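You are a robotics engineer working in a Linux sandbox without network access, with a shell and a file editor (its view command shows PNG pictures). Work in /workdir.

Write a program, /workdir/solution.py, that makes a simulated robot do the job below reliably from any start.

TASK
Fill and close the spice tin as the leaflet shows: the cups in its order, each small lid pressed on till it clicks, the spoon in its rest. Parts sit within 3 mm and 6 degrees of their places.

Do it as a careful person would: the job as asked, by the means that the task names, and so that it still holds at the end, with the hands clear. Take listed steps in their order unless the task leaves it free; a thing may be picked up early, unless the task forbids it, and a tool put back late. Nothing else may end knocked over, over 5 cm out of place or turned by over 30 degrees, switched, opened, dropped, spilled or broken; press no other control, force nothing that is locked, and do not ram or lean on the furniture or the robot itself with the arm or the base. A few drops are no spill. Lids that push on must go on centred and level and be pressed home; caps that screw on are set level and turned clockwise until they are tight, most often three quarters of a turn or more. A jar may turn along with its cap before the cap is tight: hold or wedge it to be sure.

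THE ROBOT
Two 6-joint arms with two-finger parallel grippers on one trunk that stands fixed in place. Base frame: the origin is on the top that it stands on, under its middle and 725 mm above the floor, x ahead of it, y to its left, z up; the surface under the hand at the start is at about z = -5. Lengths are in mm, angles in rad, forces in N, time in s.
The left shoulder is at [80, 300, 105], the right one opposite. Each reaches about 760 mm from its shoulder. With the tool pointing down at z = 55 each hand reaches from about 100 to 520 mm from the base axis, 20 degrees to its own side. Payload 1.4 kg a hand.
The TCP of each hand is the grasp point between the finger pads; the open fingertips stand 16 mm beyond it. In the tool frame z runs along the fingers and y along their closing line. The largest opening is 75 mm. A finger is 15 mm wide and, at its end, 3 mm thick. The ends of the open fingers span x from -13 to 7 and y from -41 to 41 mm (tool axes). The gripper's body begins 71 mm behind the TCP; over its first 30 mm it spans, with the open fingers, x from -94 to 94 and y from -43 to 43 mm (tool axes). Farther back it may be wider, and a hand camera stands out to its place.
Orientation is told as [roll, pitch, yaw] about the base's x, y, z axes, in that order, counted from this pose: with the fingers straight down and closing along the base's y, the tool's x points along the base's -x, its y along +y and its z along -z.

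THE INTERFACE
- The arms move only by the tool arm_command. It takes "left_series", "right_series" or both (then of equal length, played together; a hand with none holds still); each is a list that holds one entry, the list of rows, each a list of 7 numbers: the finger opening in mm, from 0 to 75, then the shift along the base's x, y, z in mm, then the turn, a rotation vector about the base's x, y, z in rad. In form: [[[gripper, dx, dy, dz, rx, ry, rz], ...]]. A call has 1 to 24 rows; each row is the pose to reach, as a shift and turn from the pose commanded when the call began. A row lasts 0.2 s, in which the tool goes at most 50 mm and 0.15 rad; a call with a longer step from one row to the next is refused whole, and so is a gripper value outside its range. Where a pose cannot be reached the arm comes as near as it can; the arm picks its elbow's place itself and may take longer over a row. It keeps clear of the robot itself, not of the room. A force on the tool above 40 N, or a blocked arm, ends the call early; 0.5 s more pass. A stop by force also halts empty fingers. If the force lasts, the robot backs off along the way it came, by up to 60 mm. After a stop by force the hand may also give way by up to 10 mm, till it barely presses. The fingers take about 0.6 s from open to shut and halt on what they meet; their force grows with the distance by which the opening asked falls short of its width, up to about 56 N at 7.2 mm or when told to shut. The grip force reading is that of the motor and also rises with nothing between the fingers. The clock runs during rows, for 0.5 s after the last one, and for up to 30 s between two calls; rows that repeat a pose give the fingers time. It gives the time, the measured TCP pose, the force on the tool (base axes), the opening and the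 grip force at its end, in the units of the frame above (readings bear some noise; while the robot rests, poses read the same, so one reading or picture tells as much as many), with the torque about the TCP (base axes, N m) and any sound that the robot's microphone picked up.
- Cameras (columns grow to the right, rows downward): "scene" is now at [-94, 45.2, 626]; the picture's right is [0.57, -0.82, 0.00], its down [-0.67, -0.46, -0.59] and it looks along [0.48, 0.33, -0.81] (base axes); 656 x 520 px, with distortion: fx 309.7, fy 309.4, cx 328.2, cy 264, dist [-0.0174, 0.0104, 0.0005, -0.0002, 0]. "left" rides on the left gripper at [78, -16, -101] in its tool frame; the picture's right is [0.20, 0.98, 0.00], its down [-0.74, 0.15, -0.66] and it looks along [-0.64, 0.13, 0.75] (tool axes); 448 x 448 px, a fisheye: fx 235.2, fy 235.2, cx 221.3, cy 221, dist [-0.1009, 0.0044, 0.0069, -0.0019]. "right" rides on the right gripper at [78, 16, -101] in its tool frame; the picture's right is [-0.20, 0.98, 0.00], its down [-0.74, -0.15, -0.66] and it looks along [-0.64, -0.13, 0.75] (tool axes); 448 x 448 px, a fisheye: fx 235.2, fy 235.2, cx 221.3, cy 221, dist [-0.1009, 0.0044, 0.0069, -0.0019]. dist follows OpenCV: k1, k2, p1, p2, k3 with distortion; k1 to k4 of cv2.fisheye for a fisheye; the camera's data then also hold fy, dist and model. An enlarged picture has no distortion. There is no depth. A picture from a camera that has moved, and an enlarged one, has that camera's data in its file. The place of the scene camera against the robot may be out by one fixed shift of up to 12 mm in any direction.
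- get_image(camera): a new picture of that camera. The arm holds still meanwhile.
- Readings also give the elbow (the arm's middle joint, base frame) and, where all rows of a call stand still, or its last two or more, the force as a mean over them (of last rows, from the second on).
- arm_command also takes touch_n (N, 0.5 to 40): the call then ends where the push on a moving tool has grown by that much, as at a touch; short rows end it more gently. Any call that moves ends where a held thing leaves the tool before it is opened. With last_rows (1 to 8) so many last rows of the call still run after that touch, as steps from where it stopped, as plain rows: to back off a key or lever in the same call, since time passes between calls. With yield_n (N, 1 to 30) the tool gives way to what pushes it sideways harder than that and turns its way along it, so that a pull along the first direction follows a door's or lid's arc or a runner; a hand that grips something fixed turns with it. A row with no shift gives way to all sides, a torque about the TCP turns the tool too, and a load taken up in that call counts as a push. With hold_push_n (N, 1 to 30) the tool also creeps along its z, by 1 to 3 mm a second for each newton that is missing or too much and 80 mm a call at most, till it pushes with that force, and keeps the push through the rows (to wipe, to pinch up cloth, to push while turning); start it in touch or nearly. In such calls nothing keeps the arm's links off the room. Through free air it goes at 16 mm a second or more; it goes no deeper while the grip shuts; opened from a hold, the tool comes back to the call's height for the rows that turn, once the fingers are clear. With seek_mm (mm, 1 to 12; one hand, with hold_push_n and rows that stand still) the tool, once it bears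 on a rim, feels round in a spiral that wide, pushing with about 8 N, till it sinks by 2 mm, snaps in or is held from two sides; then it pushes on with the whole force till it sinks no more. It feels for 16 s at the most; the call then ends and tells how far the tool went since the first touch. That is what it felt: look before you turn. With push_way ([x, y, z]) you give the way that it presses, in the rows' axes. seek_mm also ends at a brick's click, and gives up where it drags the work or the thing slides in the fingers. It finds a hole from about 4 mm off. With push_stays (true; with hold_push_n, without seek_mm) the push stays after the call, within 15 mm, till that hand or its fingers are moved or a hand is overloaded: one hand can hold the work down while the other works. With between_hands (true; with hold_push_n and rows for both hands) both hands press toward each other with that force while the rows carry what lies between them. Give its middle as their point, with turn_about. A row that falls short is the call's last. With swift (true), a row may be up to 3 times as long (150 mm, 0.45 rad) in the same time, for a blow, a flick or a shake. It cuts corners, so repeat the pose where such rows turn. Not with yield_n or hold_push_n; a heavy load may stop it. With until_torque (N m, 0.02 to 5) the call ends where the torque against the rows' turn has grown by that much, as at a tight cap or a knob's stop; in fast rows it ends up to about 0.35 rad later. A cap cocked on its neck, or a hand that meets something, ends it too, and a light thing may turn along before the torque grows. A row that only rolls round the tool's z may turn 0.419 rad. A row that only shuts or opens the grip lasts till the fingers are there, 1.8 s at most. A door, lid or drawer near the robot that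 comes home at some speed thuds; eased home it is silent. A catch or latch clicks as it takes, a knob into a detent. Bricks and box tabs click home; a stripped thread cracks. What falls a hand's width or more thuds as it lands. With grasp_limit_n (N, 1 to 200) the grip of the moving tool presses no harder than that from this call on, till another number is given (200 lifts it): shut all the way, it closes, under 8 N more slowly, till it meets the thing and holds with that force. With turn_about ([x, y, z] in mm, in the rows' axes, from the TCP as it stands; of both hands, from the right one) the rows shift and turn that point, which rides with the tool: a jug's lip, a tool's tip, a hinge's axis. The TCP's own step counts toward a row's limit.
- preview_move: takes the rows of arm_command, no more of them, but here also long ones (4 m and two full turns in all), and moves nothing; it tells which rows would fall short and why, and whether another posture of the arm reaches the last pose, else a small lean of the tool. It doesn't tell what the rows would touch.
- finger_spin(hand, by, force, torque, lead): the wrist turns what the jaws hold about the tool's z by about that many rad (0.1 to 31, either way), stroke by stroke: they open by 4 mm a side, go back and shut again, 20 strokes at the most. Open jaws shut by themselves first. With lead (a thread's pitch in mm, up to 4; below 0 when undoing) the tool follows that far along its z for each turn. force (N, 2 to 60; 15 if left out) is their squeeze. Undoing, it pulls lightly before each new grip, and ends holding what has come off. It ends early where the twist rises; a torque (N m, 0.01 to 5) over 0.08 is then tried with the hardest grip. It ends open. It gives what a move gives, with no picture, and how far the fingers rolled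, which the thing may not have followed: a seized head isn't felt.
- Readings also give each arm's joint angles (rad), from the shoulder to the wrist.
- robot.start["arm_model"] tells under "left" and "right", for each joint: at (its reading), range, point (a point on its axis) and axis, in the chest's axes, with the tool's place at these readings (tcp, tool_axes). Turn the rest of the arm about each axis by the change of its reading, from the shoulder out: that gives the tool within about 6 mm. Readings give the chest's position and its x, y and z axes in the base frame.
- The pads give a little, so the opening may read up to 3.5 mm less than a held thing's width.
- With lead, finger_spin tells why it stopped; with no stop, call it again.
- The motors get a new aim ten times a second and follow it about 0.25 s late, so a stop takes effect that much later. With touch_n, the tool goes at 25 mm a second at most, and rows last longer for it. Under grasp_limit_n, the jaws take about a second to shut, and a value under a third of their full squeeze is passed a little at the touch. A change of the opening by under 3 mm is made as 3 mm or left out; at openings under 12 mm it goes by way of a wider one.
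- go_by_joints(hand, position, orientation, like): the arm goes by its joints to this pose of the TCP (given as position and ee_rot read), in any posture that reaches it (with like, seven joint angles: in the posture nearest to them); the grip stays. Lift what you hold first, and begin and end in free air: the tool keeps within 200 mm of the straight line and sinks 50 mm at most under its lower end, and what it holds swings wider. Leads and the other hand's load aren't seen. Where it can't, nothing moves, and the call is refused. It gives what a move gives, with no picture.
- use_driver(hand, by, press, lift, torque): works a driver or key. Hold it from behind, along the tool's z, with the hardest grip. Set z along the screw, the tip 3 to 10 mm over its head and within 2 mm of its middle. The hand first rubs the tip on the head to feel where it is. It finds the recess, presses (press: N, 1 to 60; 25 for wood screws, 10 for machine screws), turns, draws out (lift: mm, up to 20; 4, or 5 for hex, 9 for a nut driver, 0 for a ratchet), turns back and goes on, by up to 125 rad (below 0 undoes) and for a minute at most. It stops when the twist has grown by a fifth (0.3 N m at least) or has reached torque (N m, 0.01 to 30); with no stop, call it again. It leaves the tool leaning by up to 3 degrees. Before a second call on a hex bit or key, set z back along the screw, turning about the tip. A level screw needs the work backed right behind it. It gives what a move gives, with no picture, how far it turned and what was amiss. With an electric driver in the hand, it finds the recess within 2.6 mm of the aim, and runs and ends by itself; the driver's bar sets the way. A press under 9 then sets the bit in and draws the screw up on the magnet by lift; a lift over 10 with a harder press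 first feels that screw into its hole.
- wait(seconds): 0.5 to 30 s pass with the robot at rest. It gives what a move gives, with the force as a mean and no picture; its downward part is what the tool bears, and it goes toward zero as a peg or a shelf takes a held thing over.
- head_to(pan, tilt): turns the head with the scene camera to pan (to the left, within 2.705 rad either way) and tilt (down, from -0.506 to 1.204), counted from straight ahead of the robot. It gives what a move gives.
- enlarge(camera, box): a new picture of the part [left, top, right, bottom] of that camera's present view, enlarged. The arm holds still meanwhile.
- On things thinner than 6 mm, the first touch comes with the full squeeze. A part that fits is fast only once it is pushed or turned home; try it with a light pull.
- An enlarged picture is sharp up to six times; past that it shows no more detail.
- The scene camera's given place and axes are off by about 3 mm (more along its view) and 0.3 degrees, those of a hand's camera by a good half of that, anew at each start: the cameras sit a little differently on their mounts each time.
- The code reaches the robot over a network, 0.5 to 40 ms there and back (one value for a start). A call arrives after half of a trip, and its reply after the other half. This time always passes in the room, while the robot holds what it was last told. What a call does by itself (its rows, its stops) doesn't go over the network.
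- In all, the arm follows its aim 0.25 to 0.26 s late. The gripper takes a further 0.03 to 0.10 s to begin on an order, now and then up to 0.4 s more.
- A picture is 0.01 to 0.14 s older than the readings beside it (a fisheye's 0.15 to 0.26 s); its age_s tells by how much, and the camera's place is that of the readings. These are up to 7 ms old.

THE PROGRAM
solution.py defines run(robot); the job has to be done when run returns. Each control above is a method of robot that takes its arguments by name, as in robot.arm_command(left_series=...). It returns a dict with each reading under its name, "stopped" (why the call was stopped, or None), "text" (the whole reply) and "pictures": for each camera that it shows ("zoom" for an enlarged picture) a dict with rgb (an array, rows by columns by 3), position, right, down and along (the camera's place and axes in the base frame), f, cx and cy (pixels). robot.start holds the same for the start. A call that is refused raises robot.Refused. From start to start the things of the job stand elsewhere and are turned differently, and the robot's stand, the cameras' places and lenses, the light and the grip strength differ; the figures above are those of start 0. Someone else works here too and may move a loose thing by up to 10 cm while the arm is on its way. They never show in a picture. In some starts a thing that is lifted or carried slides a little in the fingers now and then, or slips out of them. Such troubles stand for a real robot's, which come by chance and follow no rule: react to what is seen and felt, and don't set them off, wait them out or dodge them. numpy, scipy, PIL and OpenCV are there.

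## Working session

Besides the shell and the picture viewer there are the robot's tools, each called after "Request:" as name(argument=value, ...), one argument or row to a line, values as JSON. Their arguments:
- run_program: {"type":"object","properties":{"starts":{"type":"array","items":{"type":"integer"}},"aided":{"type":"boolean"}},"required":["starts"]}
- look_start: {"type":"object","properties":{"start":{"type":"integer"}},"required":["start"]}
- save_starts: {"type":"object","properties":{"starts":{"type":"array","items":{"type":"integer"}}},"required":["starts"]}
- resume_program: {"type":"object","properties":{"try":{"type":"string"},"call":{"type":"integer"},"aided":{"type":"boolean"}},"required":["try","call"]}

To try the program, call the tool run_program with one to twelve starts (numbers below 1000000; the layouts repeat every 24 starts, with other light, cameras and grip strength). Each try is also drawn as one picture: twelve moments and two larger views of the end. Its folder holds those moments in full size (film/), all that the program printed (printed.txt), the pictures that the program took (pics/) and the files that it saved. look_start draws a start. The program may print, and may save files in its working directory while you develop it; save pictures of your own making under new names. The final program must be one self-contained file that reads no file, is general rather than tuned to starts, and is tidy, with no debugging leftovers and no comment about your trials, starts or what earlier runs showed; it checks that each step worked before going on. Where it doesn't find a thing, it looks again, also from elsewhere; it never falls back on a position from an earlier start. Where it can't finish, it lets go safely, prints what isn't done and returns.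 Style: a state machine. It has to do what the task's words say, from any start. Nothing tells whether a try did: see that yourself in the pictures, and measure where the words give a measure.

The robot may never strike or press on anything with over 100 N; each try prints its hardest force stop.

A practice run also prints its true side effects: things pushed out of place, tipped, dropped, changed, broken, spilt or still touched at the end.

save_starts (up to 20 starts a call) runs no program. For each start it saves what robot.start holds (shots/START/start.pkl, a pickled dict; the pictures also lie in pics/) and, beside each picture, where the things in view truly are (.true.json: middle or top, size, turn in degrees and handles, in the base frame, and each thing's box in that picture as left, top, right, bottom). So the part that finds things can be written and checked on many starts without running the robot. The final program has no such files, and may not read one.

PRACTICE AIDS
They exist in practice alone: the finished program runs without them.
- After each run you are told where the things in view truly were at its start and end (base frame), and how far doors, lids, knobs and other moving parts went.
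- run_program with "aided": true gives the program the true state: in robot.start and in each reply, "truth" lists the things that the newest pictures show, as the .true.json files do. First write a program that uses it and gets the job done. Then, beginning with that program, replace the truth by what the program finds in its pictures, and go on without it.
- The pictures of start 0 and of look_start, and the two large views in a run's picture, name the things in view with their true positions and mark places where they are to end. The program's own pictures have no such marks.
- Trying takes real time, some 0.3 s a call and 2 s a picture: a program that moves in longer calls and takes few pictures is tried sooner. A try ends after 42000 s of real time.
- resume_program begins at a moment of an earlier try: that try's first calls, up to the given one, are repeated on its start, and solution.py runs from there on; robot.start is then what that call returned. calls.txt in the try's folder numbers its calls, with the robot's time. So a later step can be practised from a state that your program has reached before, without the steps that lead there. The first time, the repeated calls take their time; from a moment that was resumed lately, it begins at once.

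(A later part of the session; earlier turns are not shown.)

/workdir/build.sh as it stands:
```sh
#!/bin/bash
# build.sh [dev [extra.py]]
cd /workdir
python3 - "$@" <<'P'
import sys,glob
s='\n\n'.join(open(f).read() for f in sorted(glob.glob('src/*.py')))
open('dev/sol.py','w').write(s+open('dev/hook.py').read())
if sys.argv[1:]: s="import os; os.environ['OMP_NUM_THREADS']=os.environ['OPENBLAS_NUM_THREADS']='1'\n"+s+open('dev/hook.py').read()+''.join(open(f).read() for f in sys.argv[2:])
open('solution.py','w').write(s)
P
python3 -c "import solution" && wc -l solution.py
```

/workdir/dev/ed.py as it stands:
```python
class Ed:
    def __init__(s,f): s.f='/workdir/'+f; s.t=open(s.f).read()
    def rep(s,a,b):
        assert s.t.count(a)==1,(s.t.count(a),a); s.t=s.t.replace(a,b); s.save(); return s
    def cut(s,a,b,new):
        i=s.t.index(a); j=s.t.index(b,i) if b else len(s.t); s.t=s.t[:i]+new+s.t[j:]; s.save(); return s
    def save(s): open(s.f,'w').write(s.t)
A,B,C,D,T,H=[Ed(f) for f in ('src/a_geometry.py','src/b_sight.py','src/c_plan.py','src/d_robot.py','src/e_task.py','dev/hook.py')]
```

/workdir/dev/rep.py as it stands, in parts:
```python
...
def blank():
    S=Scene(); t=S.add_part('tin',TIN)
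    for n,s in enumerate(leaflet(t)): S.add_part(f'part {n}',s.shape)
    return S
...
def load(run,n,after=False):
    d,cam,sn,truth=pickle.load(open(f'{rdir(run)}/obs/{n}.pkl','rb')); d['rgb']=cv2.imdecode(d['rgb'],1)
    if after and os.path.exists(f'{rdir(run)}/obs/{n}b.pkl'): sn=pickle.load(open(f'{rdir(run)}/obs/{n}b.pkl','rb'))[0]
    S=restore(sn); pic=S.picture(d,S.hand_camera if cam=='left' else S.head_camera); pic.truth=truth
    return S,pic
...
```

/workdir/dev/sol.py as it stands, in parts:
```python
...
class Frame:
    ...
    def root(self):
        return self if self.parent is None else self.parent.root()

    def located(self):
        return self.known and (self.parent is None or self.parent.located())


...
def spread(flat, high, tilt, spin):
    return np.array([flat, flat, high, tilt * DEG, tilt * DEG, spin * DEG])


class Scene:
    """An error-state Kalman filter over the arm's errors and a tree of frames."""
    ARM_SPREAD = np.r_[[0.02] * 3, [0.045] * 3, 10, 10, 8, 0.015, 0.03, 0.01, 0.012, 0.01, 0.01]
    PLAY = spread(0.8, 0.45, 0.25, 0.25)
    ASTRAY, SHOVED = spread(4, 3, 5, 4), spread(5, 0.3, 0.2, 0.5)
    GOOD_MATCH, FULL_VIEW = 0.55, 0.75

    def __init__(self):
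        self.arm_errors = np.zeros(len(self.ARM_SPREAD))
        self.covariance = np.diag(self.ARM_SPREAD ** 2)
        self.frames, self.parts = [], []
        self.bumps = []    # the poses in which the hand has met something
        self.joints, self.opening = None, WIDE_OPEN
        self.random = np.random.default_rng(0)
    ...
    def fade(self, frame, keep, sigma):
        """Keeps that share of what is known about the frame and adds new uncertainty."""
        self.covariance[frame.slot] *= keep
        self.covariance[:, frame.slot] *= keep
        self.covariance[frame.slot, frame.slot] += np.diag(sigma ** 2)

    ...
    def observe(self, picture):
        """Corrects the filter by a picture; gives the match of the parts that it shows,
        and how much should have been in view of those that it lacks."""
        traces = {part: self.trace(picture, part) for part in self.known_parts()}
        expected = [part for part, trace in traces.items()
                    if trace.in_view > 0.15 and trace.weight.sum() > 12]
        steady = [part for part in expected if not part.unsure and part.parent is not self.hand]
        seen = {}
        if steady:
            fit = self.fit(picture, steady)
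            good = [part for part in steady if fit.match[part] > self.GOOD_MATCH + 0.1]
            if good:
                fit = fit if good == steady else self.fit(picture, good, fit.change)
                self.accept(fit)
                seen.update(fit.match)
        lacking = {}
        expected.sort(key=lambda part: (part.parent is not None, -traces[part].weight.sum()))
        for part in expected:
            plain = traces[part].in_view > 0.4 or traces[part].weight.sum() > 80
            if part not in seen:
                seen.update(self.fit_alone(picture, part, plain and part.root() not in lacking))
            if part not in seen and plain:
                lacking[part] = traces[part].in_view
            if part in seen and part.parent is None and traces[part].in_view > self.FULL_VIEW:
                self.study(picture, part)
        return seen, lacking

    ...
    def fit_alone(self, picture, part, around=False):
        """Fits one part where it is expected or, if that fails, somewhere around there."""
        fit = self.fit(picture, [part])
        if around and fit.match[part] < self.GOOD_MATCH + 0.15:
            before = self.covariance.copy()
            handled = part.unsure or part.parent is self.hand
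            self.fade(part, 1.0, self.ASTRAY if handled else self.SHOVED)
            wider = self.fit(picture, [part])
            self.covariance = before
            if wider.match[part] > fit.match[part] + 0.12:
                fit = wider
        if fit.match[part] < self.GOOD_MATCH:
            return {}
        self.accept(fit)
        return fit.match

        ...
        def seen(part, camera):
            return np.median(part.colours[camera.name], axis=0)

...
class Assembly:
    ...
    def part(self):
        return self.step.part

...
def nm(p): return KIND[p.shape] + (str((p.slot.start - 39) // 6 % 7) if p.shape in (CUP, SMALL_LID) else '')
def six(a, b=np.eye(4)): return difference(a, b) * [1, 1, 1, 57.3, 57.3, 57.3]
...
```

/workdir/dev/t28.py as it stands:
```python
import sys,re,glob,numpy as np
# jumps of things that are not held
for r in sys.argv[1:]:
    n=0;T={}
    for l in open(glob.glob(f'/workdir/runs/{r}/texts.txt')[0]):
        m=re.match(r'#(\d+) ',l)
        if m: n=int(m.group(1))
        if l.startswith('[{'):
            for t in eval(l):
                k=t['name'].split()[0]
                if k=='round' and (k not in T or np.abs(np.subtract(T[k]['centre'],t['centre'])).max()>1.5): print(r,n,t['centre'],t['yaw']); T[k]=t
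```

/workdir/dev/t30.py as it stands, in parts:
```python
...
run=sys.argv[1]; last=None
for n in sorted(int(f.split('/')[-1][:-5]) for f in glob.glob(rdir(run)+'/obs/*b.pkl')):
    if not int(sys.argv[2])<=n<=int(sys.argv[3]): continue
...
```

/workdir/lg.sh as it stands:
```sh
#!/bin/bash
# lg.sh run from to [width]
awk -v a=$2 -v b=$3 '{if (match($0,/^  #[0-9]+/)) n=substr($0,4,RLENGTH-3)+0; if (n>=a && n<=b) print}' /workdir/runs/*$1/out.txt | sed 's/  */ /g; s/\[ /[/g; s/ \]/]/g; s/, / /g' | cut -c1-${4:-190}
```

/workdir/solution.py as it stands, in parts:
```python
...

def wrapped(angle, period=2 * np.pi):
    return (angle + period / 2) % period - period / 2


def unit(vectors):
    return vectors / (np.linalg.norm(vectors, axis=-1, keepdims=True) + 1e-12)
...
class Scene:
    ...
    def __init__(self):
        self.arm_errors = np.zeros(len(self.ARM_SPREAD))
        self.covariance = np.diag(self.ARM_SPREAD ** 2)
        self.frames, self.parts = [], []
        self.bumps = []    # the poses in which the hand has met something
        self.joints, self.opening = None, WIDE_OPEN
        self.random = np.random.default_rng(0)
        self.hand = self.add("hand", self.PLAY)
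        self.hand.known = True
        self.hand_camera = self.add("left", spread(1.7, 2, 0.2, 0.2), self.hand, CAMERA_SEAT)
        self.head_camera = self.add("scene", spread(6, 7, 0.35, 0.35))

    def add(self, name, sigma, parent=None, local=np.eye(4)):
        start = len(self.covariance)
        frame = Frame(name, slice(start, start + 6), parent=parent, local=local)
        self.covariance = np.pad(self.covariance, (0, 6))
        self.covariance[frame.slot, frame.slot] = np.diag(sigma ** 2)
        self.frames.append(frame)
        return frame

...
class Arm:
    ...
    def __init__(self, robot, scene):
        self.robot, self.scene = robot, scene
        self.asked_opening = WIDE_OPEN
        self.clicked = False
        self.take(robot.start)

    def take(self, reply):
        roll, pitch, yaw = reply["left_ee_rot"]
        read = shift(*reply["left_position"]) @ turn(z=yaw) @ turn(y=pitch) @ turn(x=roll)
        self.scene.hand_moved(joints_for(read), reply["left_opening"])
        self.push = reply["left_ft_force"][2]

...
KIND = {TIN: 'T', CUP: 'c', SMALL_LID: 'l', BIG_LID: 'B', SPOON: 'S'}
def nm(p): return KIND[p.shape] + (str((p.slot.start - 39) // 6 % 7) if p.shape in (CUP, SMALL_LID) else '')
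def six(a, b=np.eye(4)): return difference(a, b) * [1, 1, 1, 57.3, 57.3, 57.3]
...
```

```bash
cd /workdir/dev && export OMP_NUM_THREADS=1; python3 t28.py 024_start96 | cut -c1-300; cd ..; grep -n "MISS" runs/024_start96/out.txt | sed 's/  */ /g' | cut -c1-200; grep -n colours runs/024_start96/out.txt | sed 's/  */ /g'; grep -B3 "left the tool" runs/0*/out.txt | grep "  #.* t" | sed 's/  */ /g' | cut -c1-150
```

```text
024_start96 2 [268.0, 364.0, 33.0] -91.0
024_start96 140 [271.0, 363.0, 33.0] -90.0
024_start96 142 [275.0, 361.0, 33.0] -90.0
214: #164 L T:77 c2:76 c5:81 l0:100 l5:98 c4:80 c1:58 MISS c6 seat[-0.3 5.5 44. -0. -0.2 0.3] hand[-0.5 -0.1 -0.1 -0.5 0.3 -0. ]
220: #168 L T:79 c2:77 c5:78 l0:100 l5:100 c4:81 c1:57 MISS c6 seat[-1.3 -1.1 37.2 0. 0. -0.3] hand[-0.3 -0. -0.3 -0.5 0.2 -0. ]
224: #172 L T:82 c2:71 c5:80 l0:99 c4:79 c1:65 MISS c6 seat[ 0.3 -1. 13.2 -0. 0.4 0. ] hand[-0.4 -0.2 -0.1 -0.1 0.4 -0. ]
226: #174 L T:82 c2:69 c5:78 l0:99 c4:81 c1:64 MISS c6 seat[-0.6 0. 10.6 0. 0.3 0. ] hand[-0.4 -0.2 0.1 -0.1 0.6 -0. ]
298: #228 L T:75 c0:83 c2:83 l0:89 c3:82 MISS c5 seat[ 5. -2.3 45.2 0.7 1.2 -0.3] hand[ 0.4 0. -0.6 0.1 1.6 -0. ]
302: #230 L T:68 c0:82 c2:81 l0:85 c3:79 c6:64 MISS c5 seat[ 0.1 -0.4 37.2 -0.1 0. -0.1] hand[ 0.5 0.1 -0.6 0.1 1.6 -0. ]
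304: #232 L T:69 c0:80 c2:80 l0:90 c3:67 c5:56 MISS c1 c6 seat[-0.3 1.5 14.1 -0. -0. -0.1] hand[ 0.3 0.1 -0.3 -0. 1.6 -0. ]
306: #234 L T:67 c0:82 c2:82 l0:87 c3:68 c5:55 MISS c1 seat[-0.4 0.9 10.4 -0.1 0.2 -0.1] hand[ 0.3 0.1 -0.3 -0.1 1.8 0. ]
308: #236 L T:68 c0:86 c2:81 l0:84 c3:67 c1:58 MISS c5 seat[-0. -0.8 11.1 -0. 0.8 -0.1] hand[ 0.3 0.1 -0.4 -0.3 2.4 0. ]
315: #242 L c0:70 c2:74 l0:89 T:62 c5:66 c3:64 c6:65 MISS c1 seat[-1.2 -0.3 6.3 -0. 1. -0.2] hand[ 0.2 0.2 -0.3 -0.5 2.7 0.1]
326: #251 L T:73 c0:75 c2:77 c6:67 l0:87 c3:92 c4:57 MISS c1 c5 seat[ 0. 1. -0.3 -0.6 0.2 0.1]
40: colours [45. 9. 20.] [94. -0. 10.] [33. 2. 6.] [ 63. -15. 36.] [77. 14. 16.] [75. 8. 68.] [58. 52. 38.] arm [-0.5 0.4 0.5 3.1 -2. 3.3 14.4 -7. -4.5 0.3 -0.9 0.1 0.4 0. -0. ] seat [-1. -1.5 1.9 0.1 0.1 -0. ]
758: colours [46. 9. 20.] [83. -0. 9.] [35. 2. 6.] [ 65. -15. 39.] [68. 15. 17.] [65. 11. 62.] [56. 45. 36.] arm [-0.5 0.4 0.3 3.3 -2. 3.4 11.4 -7.8 -6.3 0.3 -1. 0.1 0.4 0. -0. ] seat [-0.7 -1.5 2.4 0.1 0.1 -0.2]
runs/014_start0/out.txt- #118 t145 5r g0 [ 0.2 0.1 12.1 -0. -0. 0. ] p [168.2, 211.0, 42.2] F [0.7, -0.6, -0.9] o 11.9 
runs/014_start0/out.txt: #120 t146 16r g0 [ 43.6 132.1 66.1 1. 1.4 48.9] p [168.4, 211.5, 86.3] F [-2.2, 0.4, -1.3] o 0.0 stopped in row 4 (left hand)
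runs/017_start0/out.txt- #511 t639 5r g0 [ 0.2 0.1 12. -0. -0. 0. ] p [159.2, 33.2, 46.8] F [-0.5, -1.1, -1.3] o 11.9 ['stops so far: 5, the hardest a
runs/017_start0/out.txt: #513 t641 22r g0 [ 56. 299.5 62.5 -1.5 0.7 121. ] p [187.2, 61.6, 112.7] F [0.9, -0.2, -0.2] o 0.0 ['stops so far: 5, the har
runs/020_start30/out.txt- #68 t106 5r g0 [ 0.2 -0.3 12.1 0. -0. 0. ] p [188.5, 506.1, 54.1] F [-0.9, -2.4, -2.4] o 57.5 
runs/020_start30/out.txt: #70 t108 16r g0 [ 98. -111.9 66. 2.4 -5.5 48.2] p [191.3, 503.6, 119.6] F [-0.3, 1.0, 0.2] o 47.1 ['stopped in row 6 (left h
runs/021_start30/out.txt- #151 t250 5r g0 [ 0.1 -0.3 12. 0. -0. -0. ] p [296.0, 586.4, 63.4] F [-1.8, -2.5, -2.2] o 56.8 
runs/021_start30/out.txt: #153 t252 17r g0 [ -19. -291.1 62.1 0.6 -4.1 14.3] p [296.3, 584.0, 131.6] F [-2.0, -0.8, -2.2] o 36.6 ['stopped in row 6 (l
runs/021_start53/out.txt- #214 t309 5r g0 [ 0.1 -0.2 12. 0. 0. 0. ] p [287.5, 650.4, 61.4] F [-0.6, 0.4, -1.1] o 56.5 
runs/021_start53/out.txt: #216 t312 21r g0 [ -56.7 -280.2 65.8 -1.7 -1.9 -86.6] p [287.0, 650.7, 124.8] F [-2.6, -4.0, -2.0] o 28.4 ['stopped in row 5
runs/022_start76/out.txt- #157 t239 3r g75 [-0.5 0.4 -6.4 -0.2 0.3 -0.1] p [333.7, 566.8, 51.5] F [0.3, -1.2, 1.1] o 75.0 
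runs/022_start76/out.txt- #159 t242 5r g0 [0. 0. 0. 0. 0. 0.] p [333.6, 566.9, 50.2] F [1.1, 0.3, 2.4] o 56.7 
runs/022_start76/out.txt: #160 t244 5r g0 [ 0. -0.3 12. -0. -0. -0. ] p [333.3, 567.3, 61.2] F [4.0, 3.1, 0.6] o 37.2 ['stopped in row 5 (left hand): 
runs/024_start80/out.txt- #478 t625 5r g0 [ 0.1 -0.2 12. 0. -0. 0. ] p [371.2, 691.1, 34.3] F [-1.8, -1.1, -0.4] o 11.1 
runs/024_start80/out.txt: #480 t629 20r g0 [-121.2 -166.9 -0.7 -2.4 0.5 -50. ] p [249.1, 523.6, 47.3] F [-1.2, -2.2, -0.1] o 0.0 ['stopped in row 17 (
```

```bash
cd /workdir; export OMP_NUM_THREADS=1; ./lg.sh 024_start96 126 152 200; cd dev; python3 rep.py 4 450 024_start96:132a 024_start96:136a 024_start96:138a 024_start96:140a 024_start96:142a 024_start96:144a 024_start96:164a 024_start96:232a
```

```text
 #126 L T:79 c1:86 c2:74 c6:78 B:77 c5:80 seat[0.3 1.9 38.4 -0.2 -0.4 -0.] hand[0.1 -0.1 -0.4 0. 0.4 -0.]
 #127 t193 3r g0 [0.2 -2.2 -0.3 0.1 0.3 0.] p [314.5 346.7 84.0] F [0.4 1.3 0.2] o 57.4 
 #128 L T:78 c1:88 c2:75 c6:77 B:79 c5:80 seat[0.5 0.2 38.2 -0.1 -0.2 -0.1] hand[0.1 -0.1 -0.4 0. 0.4 -0.]
 #129 t195 6r g0 [-0.4 -0.4 -26.2 0.1 0.2 0.1] p [315.8 346.1 58.4] F [0.0 -0.1 -0.3] o 57.4 
 #130 L T:74 c1:87 c2:68 c6:72 c5:78 seat[1.8 -0.4 12.6 -0.2 0.3 0.2] hand[0.2 -0.2 -0.5 -0.1 0.5 0.1]
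 #131 t197 3r g0 [-2. 0.3 -0.5 0.2 -0.2 -0.2] p [313.3 346.9 56.5] F [1.1 0.3 -1.2] o 57.4 
 #132 L c1:84 c2:69 c6:71 T:78 c5:79 seat[-9.1 -2.4 9.9 0.2 0.3 0.2] hand[0.2 -0.2 -0.4 -0.1 0.3 0.]
 #133 t198 4r g0 [9. 2.4 2. -0.2 -0.3 -0.3] p [318.2 348.1 57.1] F [-2.0 -0.1 -0.6] o 57.4 
 #134 L T:76 c1:82 c6:73 c5:75 seat[-4.3 -0.9 10.7 0.1 1.1 0.2] hand[0.2 -0.1 -0.6 -0.2 0.5 0.1]
 #135 t200 3r g0 [3.5 1. 1.3 -0.1 -1.1 -0.2] p [318.3 349.5 57.0] F [-0.2 0.5 -1.0] o 57.4 
 #136 L T:84 c1:81 c6:72 c5:76 seat[-3.8 -0.5 10.7 -0.3 0.7 0.2] hand[0.2 -0.2 -0.6 -0.2 0.5 0.1]
 #137 t201 3r g0 [3.5 0.1 1.5 0.3 -0.7 -0.2] p [320.5 349.5 59.0] F [-0.9 0.4 -1.9] o 57.4 
 #138 L T:83 c1:81 c6:70 c5:76 seat[-2.5 0.3 12.7 -0.1 -0.1 -0.5] hand[0.2 -0.2 -0.5 -0.1 0.5 0.1]
 #139 t202 3r g0 [2.7 -0.5 -0.5 0.1 0. 0.5] p [323.3 349.4 58.3] F [-3.0 0.8 -1.4] o 57.4 
 #140 L T:84 c1:80 c6:61 c5:76 seat[-1.8 0.7 11.6 -0.1 -0.2 -0.3] hand[0.2 -0.3 -0.5 -0.1 0.5 0.]
SET_DOWN turmeric cup cpu62
 #141 t204 5r g0 [1.9 -0.9 -7.5 0.1 0.1 0.3] p [326.9 349.2 50.5] F [-1.1 0.9 -0.3] o 57.4 
 #142 L T:90 c1:74 c6:75 c5:74 seat[-0.7 0.8 3.5 0.3 -0.2 -0.7] hand[0.3 -0.2 -0.7 -0.1 0.7 0.1]
 #143 t206 3r g0 [0.7 -0.6 0.4 -0.4 0.1 0.7] p [326.8 348.5 51.5] F [-1.1 1.0 0.1] o 57.4 
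 #144 L T:85 c1:78 c6:78 c5:76 c2:65 seat[-1.1 -0.6 4. 0.3 0.9 -3.] hand[0.2 -0.2 -0.6 -0.2 0.6 0.2]
 #145 t207 3r g0 [0.1 0.8 0.4 -0.4 -1. 3.] p [326.2 348.3 51.0] F [-1.3 -0.4 -1.6] o 57.4 
 #146 L T:86 c1:77 c2:70 c6:77 c5:75 seat[-1.2 -1.8 2.7 0. 0.7 -0.6] hand[0.3 -0.2 -0.7 -0.3 0.8 0.2]
 #147 t208 3r g0 [0.6 1.9 1.4 -0. -0.7 0.5] p [326.1 350.2 51.8] F [-0.8 0.8 -0.9] o 57.4 
 #148 L T:87 c1:78 c2:71 c6:80 c5:73 seat[-0.8 -0.5 3.7 -0.3 0. -0.] hand[0.2 -0.3 -0.5 -0.4 0.6 0.3]
RELEASE turmeric cup cpu63
 #149 t209 2r g62 [0. 0. 0. 0. 0. 0.] p [329.2 350.3 53.9] F [0.4 0.5 -0.3] o 62.5 
 #150 t212 9r g62 [0.2 -0. 48.1 -0. 0. 0.] p [334.7 351.6 101.8] F [-0.6 -0.9 -0.8] o 62.2 
CHECK turmeric cup cpu63
 #151 L c1:93 c2:89 c6:84 B:82 T:67 c5:81 seat[0.7 1.3 0.2 -0.7 0.3 -0.1]
CHOOSE cpu63
APPROACH rock salt cup cpu63
 #152 t226 22r g75 [-77.5 265.9 -22.6 -7.9 38.4 104.8] p [257.8 615.9 82.4] F [-0.6 0.9 1.4] o 75.1 
```

View /workdir/pics/a.png

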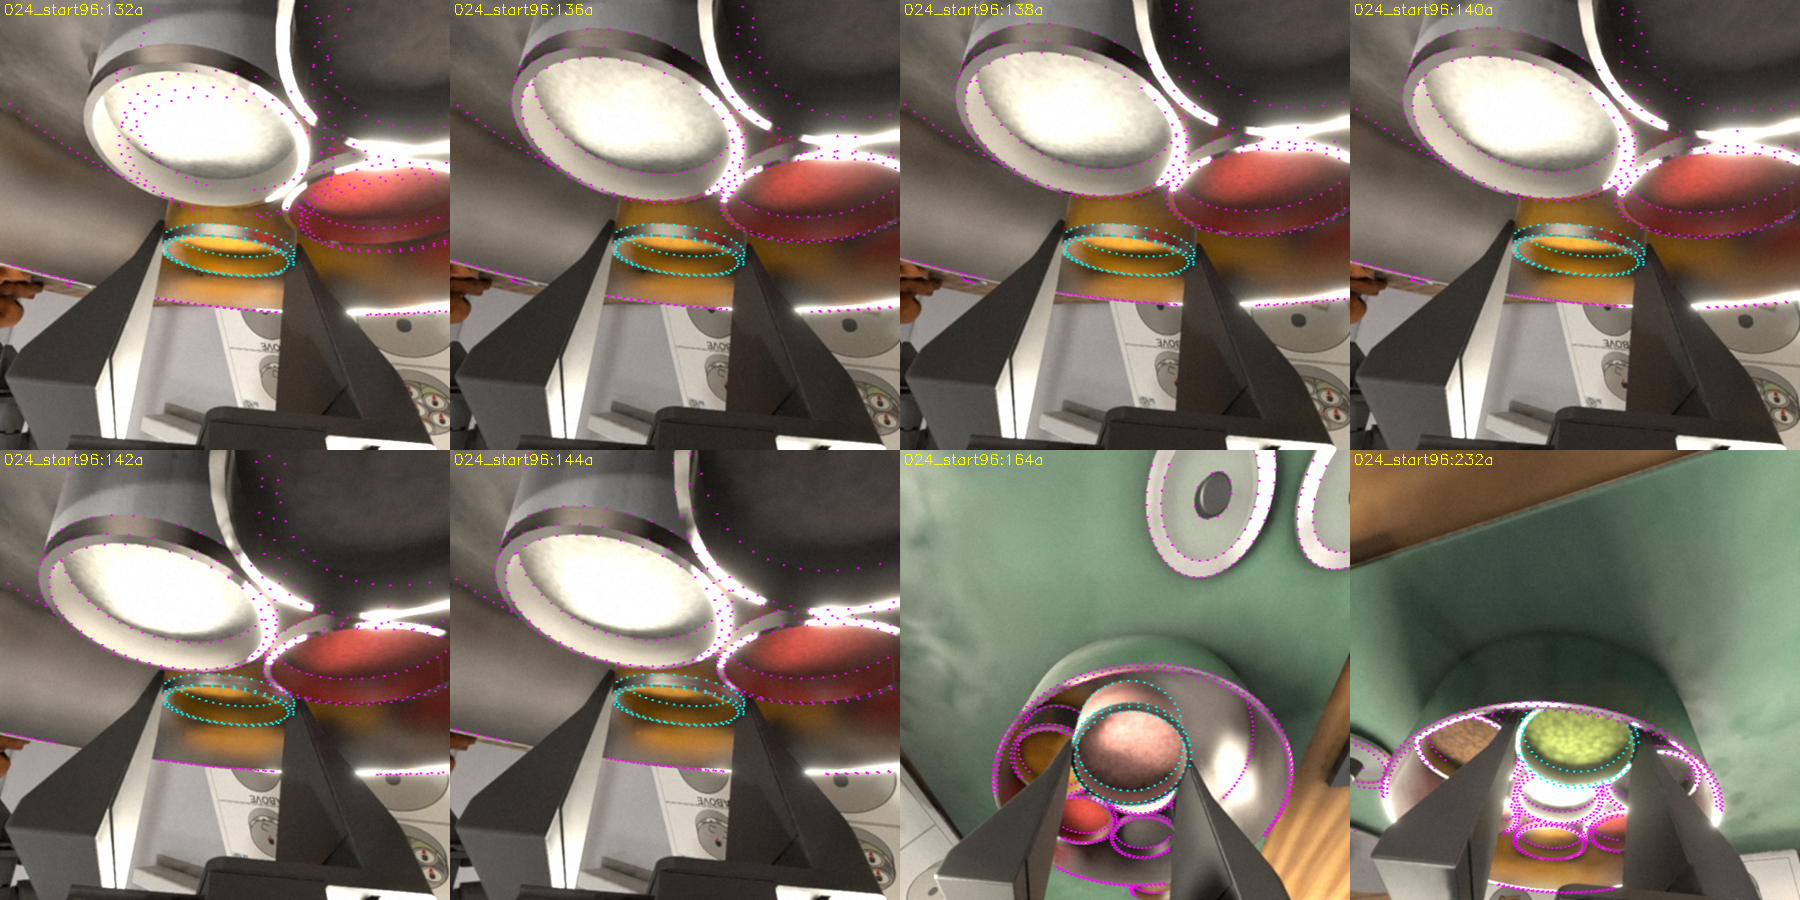

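```bash
cd /workdir/dev && export OMP_NUM_THREADS=1 && cat > t33.py <<'P'
# jumps of the estimates of parts that were held steady
from rep import *
import re
for d in sorted(glob.glob(f'/workdir/runs/{sys.argv[1]}*')):
    txt=open(d+'/out.txt').read(); first=int(re.findall(r'#(\d+)',txt[:txt.index('CHOOSE')])[-1]); S=blank(); out=[]
    for n in sorted(int(os.path.basename(f)[:-5]) for f in glob.glob(d+'/obs/*b.pkl')):
        if n<=first: continue
        a=pickle.load(open(f'{d}/obs/{n}.pkl','rb'))[2]; b=pickle.load(open(f'{d}/obs/{n}b.pkl','rb'))[0]
        for F,x,y in zip(S.frames,a['f'],b['f']):
            if F.shape and x[2] and y[2] and not x[3] and x[0]!=0:
                e=six(y[1],x[1])
                if np.linalg.norm(e[:3])>2 or (F.shape.period and abs(e[5])>1.2): out.append(f'{n}:{nm(F)}{"*" if x[0] else ""} {np.linalg.norm(e[:3]):.1f}/{e[5]:.1f}')
    print(d[-8:],*out,sep='  ')
P
python3 t33.py 024; python3 t33.py 021
```

```text
start100  421:B 0.0/-3.2
_start76
_start77
_start78  294:S 5.1/-0.0
_start79
_start80
_start81
_start83
_start96  132:T 8.6/-0.0  134:c1* 7.6/0.0  134:c6* 7.9/0.0  144:T 1.5/2.7  144:c1* 2.5/0.2  144:c2* 2.4/0.5  144:c6* 3.4/-0.1  151:T 2.2/1.1  151:c1* 2.2/0.1  151:c2* 2.9/0.1  151:c6* 2.7/0.2  162:c2* 2.8/-0.1  162:c5* 2.4/0.0  172:c1* 2.2/-0.0  226:c5* 3.0/-0.0  230:c6* 5.4/-0.0  236:c1* 4.5/-0.0  240:c6* 3.1/-0.0  266:c1* 4.7/-0.0  266:c5* 2.4/-0.0
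_start97
_start98
_start99
_start30  61:c2 28.5/0.0  123:T 2.5/-0.0  125:T 2.4/0.1  157:T 2.1/0.3  321:l6 6.0/1.0  354:l6 3.6/0.5
_start50  73:T 0.7/1.5
_start51
_start52  448:B 0.0/-3.7
_start53
_start54
_start55
_start56  117:S 2.3/-0.3  144:S 2.6/-0.1  206:S 1.0/1.4  291:c0* 2.6/-0.0
_start57
_start59  218:l6 4.1/-0.0  295:l6 5.0/-4.3  322:l6 5.1/-0.1  359:l6 3.6/-0.1  361:l6 3.6/0.0  373:l6 3.6/0.0  375:l6 3.7/5.8
_start72
_start73
```

```bash
cd /workdir/dev && export OMP_NUM_THREADS=1 && python3 - <<'P'
from ed import *
B.rep('''    def located(self):''','''    def rides_on(self, other):
        return self.parent is not None and (self.parent is other or self.parent.rides_on(other))

    def located(self):''')
B.rep('''            if part not in seen:
                seen.update(self.fit_alone(picture, part, plain and part.root() not in lacking))
''','''            settled = part.root() in lacking or any(other.rides_on(part) for other in seen)
            if part not in seen:
                seen.update(self.fit_alone(picture, part, around=plain and not settled))
''')
B.rep('''            handled = part.unsure or part.parent is self.hand
            self.fade(part, 1.0, self.ASTRAY if handled else self.SHOVED)
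''','''            if part.unsure or part.parent is self.hand:
                self.fade(part, 1.0, self.ASTRAY)
            else:
                self.fade(part, 1.0, self.JOSTLED if part.parent else self.SHOVED)
''')
B.rep('''    ASTRAY, SHOVED = spread(4, 3, 5, 4), spread(5, 0.3, 0.2, 0.5)
''','''    ASTRAY = spread(4, 3, 5, 4)             # how far off a part may be that has just been handled,
    SHOVED = spread(5, 0.3, 0.2, 0.5)       # one that lies loose,
    JOSTLED = spread(1.2, 0.3, 0.2, 0.5)    # and one that sits on its seat
''')
P
cd .. && ./build.sh dev && cd dev && python3 - <<'P'
from rep import *
S,pic=load('024_start96',132); T=S.parts[0]; a=T.local; seen,lack=S.observe(pic); print({nm(p):round(v,2) for p,v in seen.items()},{nm(p):round(v,2) for p,v in lack.items()},six(T.local,a))
P
```

```text
1721 solution.py
{'c1': np.float64(0.84), 'c2': np.float64(0.69), 'c6': np.float64(0.71), 'T': np.float64(0.65), 'c5': np.float64(0.79)} {} [-0.1  0.   0.  -0.  -0.  -0. ]
```

```bash
cd /workdir/dev && export OMP_NUM_THREADS=1 && cat t29.py | head -20; python3 t29.py $(cd ../runs; ls -d 02[0-4]*) 2>&1 | cut -c1-160 | head -40; cd ..; awk 'length>100 {print FILENAME": "FNR}' src/*.py; python3 -m pyflakes --version 2>&1 | head -1; python3 -m pycodestyle --version 2>&1 | head -1
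```

```text
import sys,re,glob,numpy as np
# moves of things on the mat by the person
for d in sorted(sum([glob.glob(f'/workdir/runs/{a}*') for a in sys.argv[1:]],[])):
    n=0;T={};first=None;told=set()
    for l in open(d+'/texts.txt'):
        m=re.match(r'#(\d+) ',l)
        if m: n=int(m.group(1))
        if l.startswith('[{'):
            for t in eval(l):
                k=t['name'].split()[0]
                if 'centre' not in t or k=='small' or 'tilt' not in t: continue
                if k in T and abs(T[k]['centre'][2]-t['centre'][2])<7 and np.abs(np.subtract(T[k]['centre'],t['centre'])).max()>12 and t['foot_top_z'][0]<11: print(d[-11:],n,k,np.subtract(t['centre'],T[k]['centre']),t['yaw']-T[k]['yaw'])
                T[k]=t
020_start27 127 turmeric [ 14. -67.   0.] 1.0
021_start30 61 mustard [ 12. -28.   0.] 0.0
021_start73 13 round [ 45. -34.   0.] -1.0
022_start74 179 rock [-86.  -2.   0.] 0.0
022_start75 61 mustard [  5. -30.   0.] -1.0
022_start76 91 chilli [ 20. -38.   0.] 0.0
023_start76 60 mustard [ -3. -30.   0.] -1.0
023_start77 178 round [ 19. 265.   0.] 75.0
023_start77 178 cumin [-100.  139.    0.] 19.0
023_start77 178 rock [-80. 108.   0.] -1.0
024_start78 445 spice [-76. -60.   0.] -1.0
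024_start83 67 mustard [ 14. -27.   0.] -2.0
024_start99 60 mustard [ 12. -35.   0.] 1.0
python3.13: No module named pyflakes
python3.13: No module named pycodestyle
```

```bash
cd /workdir && ./build.sh && python3 - <<'P'
import ast,collections,re
s=open('solution.py').read(); t=ast.parse(s)
words=collections.Counter(re.findall(r'[A-Za-z_][A-Za-z_0-9]*',s))
names=set()
for n in ast.walk(t):
    if isinstance(n,(ast.FunctionDef,ast.ClassDef)): names.add(n.name)
    if isinstance(n,ast.Name) and isinstance(n.ctx,ast.Store): names.add(n.id)
    if isinstance(n,ast.Attribute) and isinstance(n.ctx,ast.Store): names.add(n.attr)
    if isinstance(n,ast.arg): names.add(n.arg)
    if isinstance(n,ast.alias): names.add(n.asname or n.name)
print([n for n in names if words[n]<2])
for f in ast.walk(t):
    if isinstance(f,ast.FunctionDef):
        st={n.id for n in ast.walk(f) if isinstance(n,ast.Name) and isinstance(n.ctx,ast.Store)}|{a.arg for a in f.args.args}
        ld={n.id for n in ast.walk(f) if isinstance(n,ast.Name) and isinstance(n.ctx,ast.Load)}
        if st-ld-{'_','self'}: print(f.name,st-ld)
print(re.findall(r'open\(|truth|pickle|start \d|os\.',s))
P
grep -n "self.hulls\|self.push" solution.py | head; sed -n 255,265p solution.py
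```

```text
1658 solution.py
['wrapped', 'align', 'approach', 'press', 'put_back', 'choose', 'withdraw', 'grasp', 'release', 'seek', 'recover', 'set_down']
[]
545:        for planes in self.hulls if by_arm else ():
645:        self.hulls = arm_hulls(self.joints, self.pose(self.hand), self.opening)
1078:        self.push = reply["left_ft_force"][2]
1134:            while not self.clicked and self.push < self.HARDEST_PUSH and pushed[2] > -30:
              joined([ring(12, 11), ring(10, 11, 0.5), *handle_edges()]),
              [(0, 0, 9, 0, 10)] + [(x, 0, 4.5, 1, 10) for x in range(-64, -10, 8)],
              2 * np.pi, joined(handle_edges()), sure_match=0.7, floors=(0, 69))
SHAPES = TIN, CUP, SMALL_LID, BIG_LID, SPOON


# ---------------------------------------------------------------- pictures

class Picture:
    """An enlarged, undistorted picture and its edges."""
    BINS = 12
```

```bash
cd /workdir/dev && python3 - <<'P'
from ed import *
A.rep('''def wrapped(angle, period=2 * np.pi):
    return (angle + period / 2) % period - period / 2


''','')
H.rep("def nm(p):","def wrapped(angle, period=2 * np.pi): return (angle + period / 2) % period - period / 2\ndef nm(p):")
B.rep('''        self.bumps = []    # the poses in which the hand has met something
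''','''        self.bumps = []    # the poses in which the hand has met something
        self.hulls = []    # what the arm covered when the last picture was taken
''')
D.rep('''        self.clicked = False
        self.take(robot.start)''','''        self.clicked, self.push = False, 0.0
        self.take(robot.start)''')
P
cd .. && ./build.sh && cp solution.py dev/v1_solution.py && tail -5 solution.py
```

```text
1655 solution.py
        return State.END


def run(robot):
    Assembly(robot).run()
```

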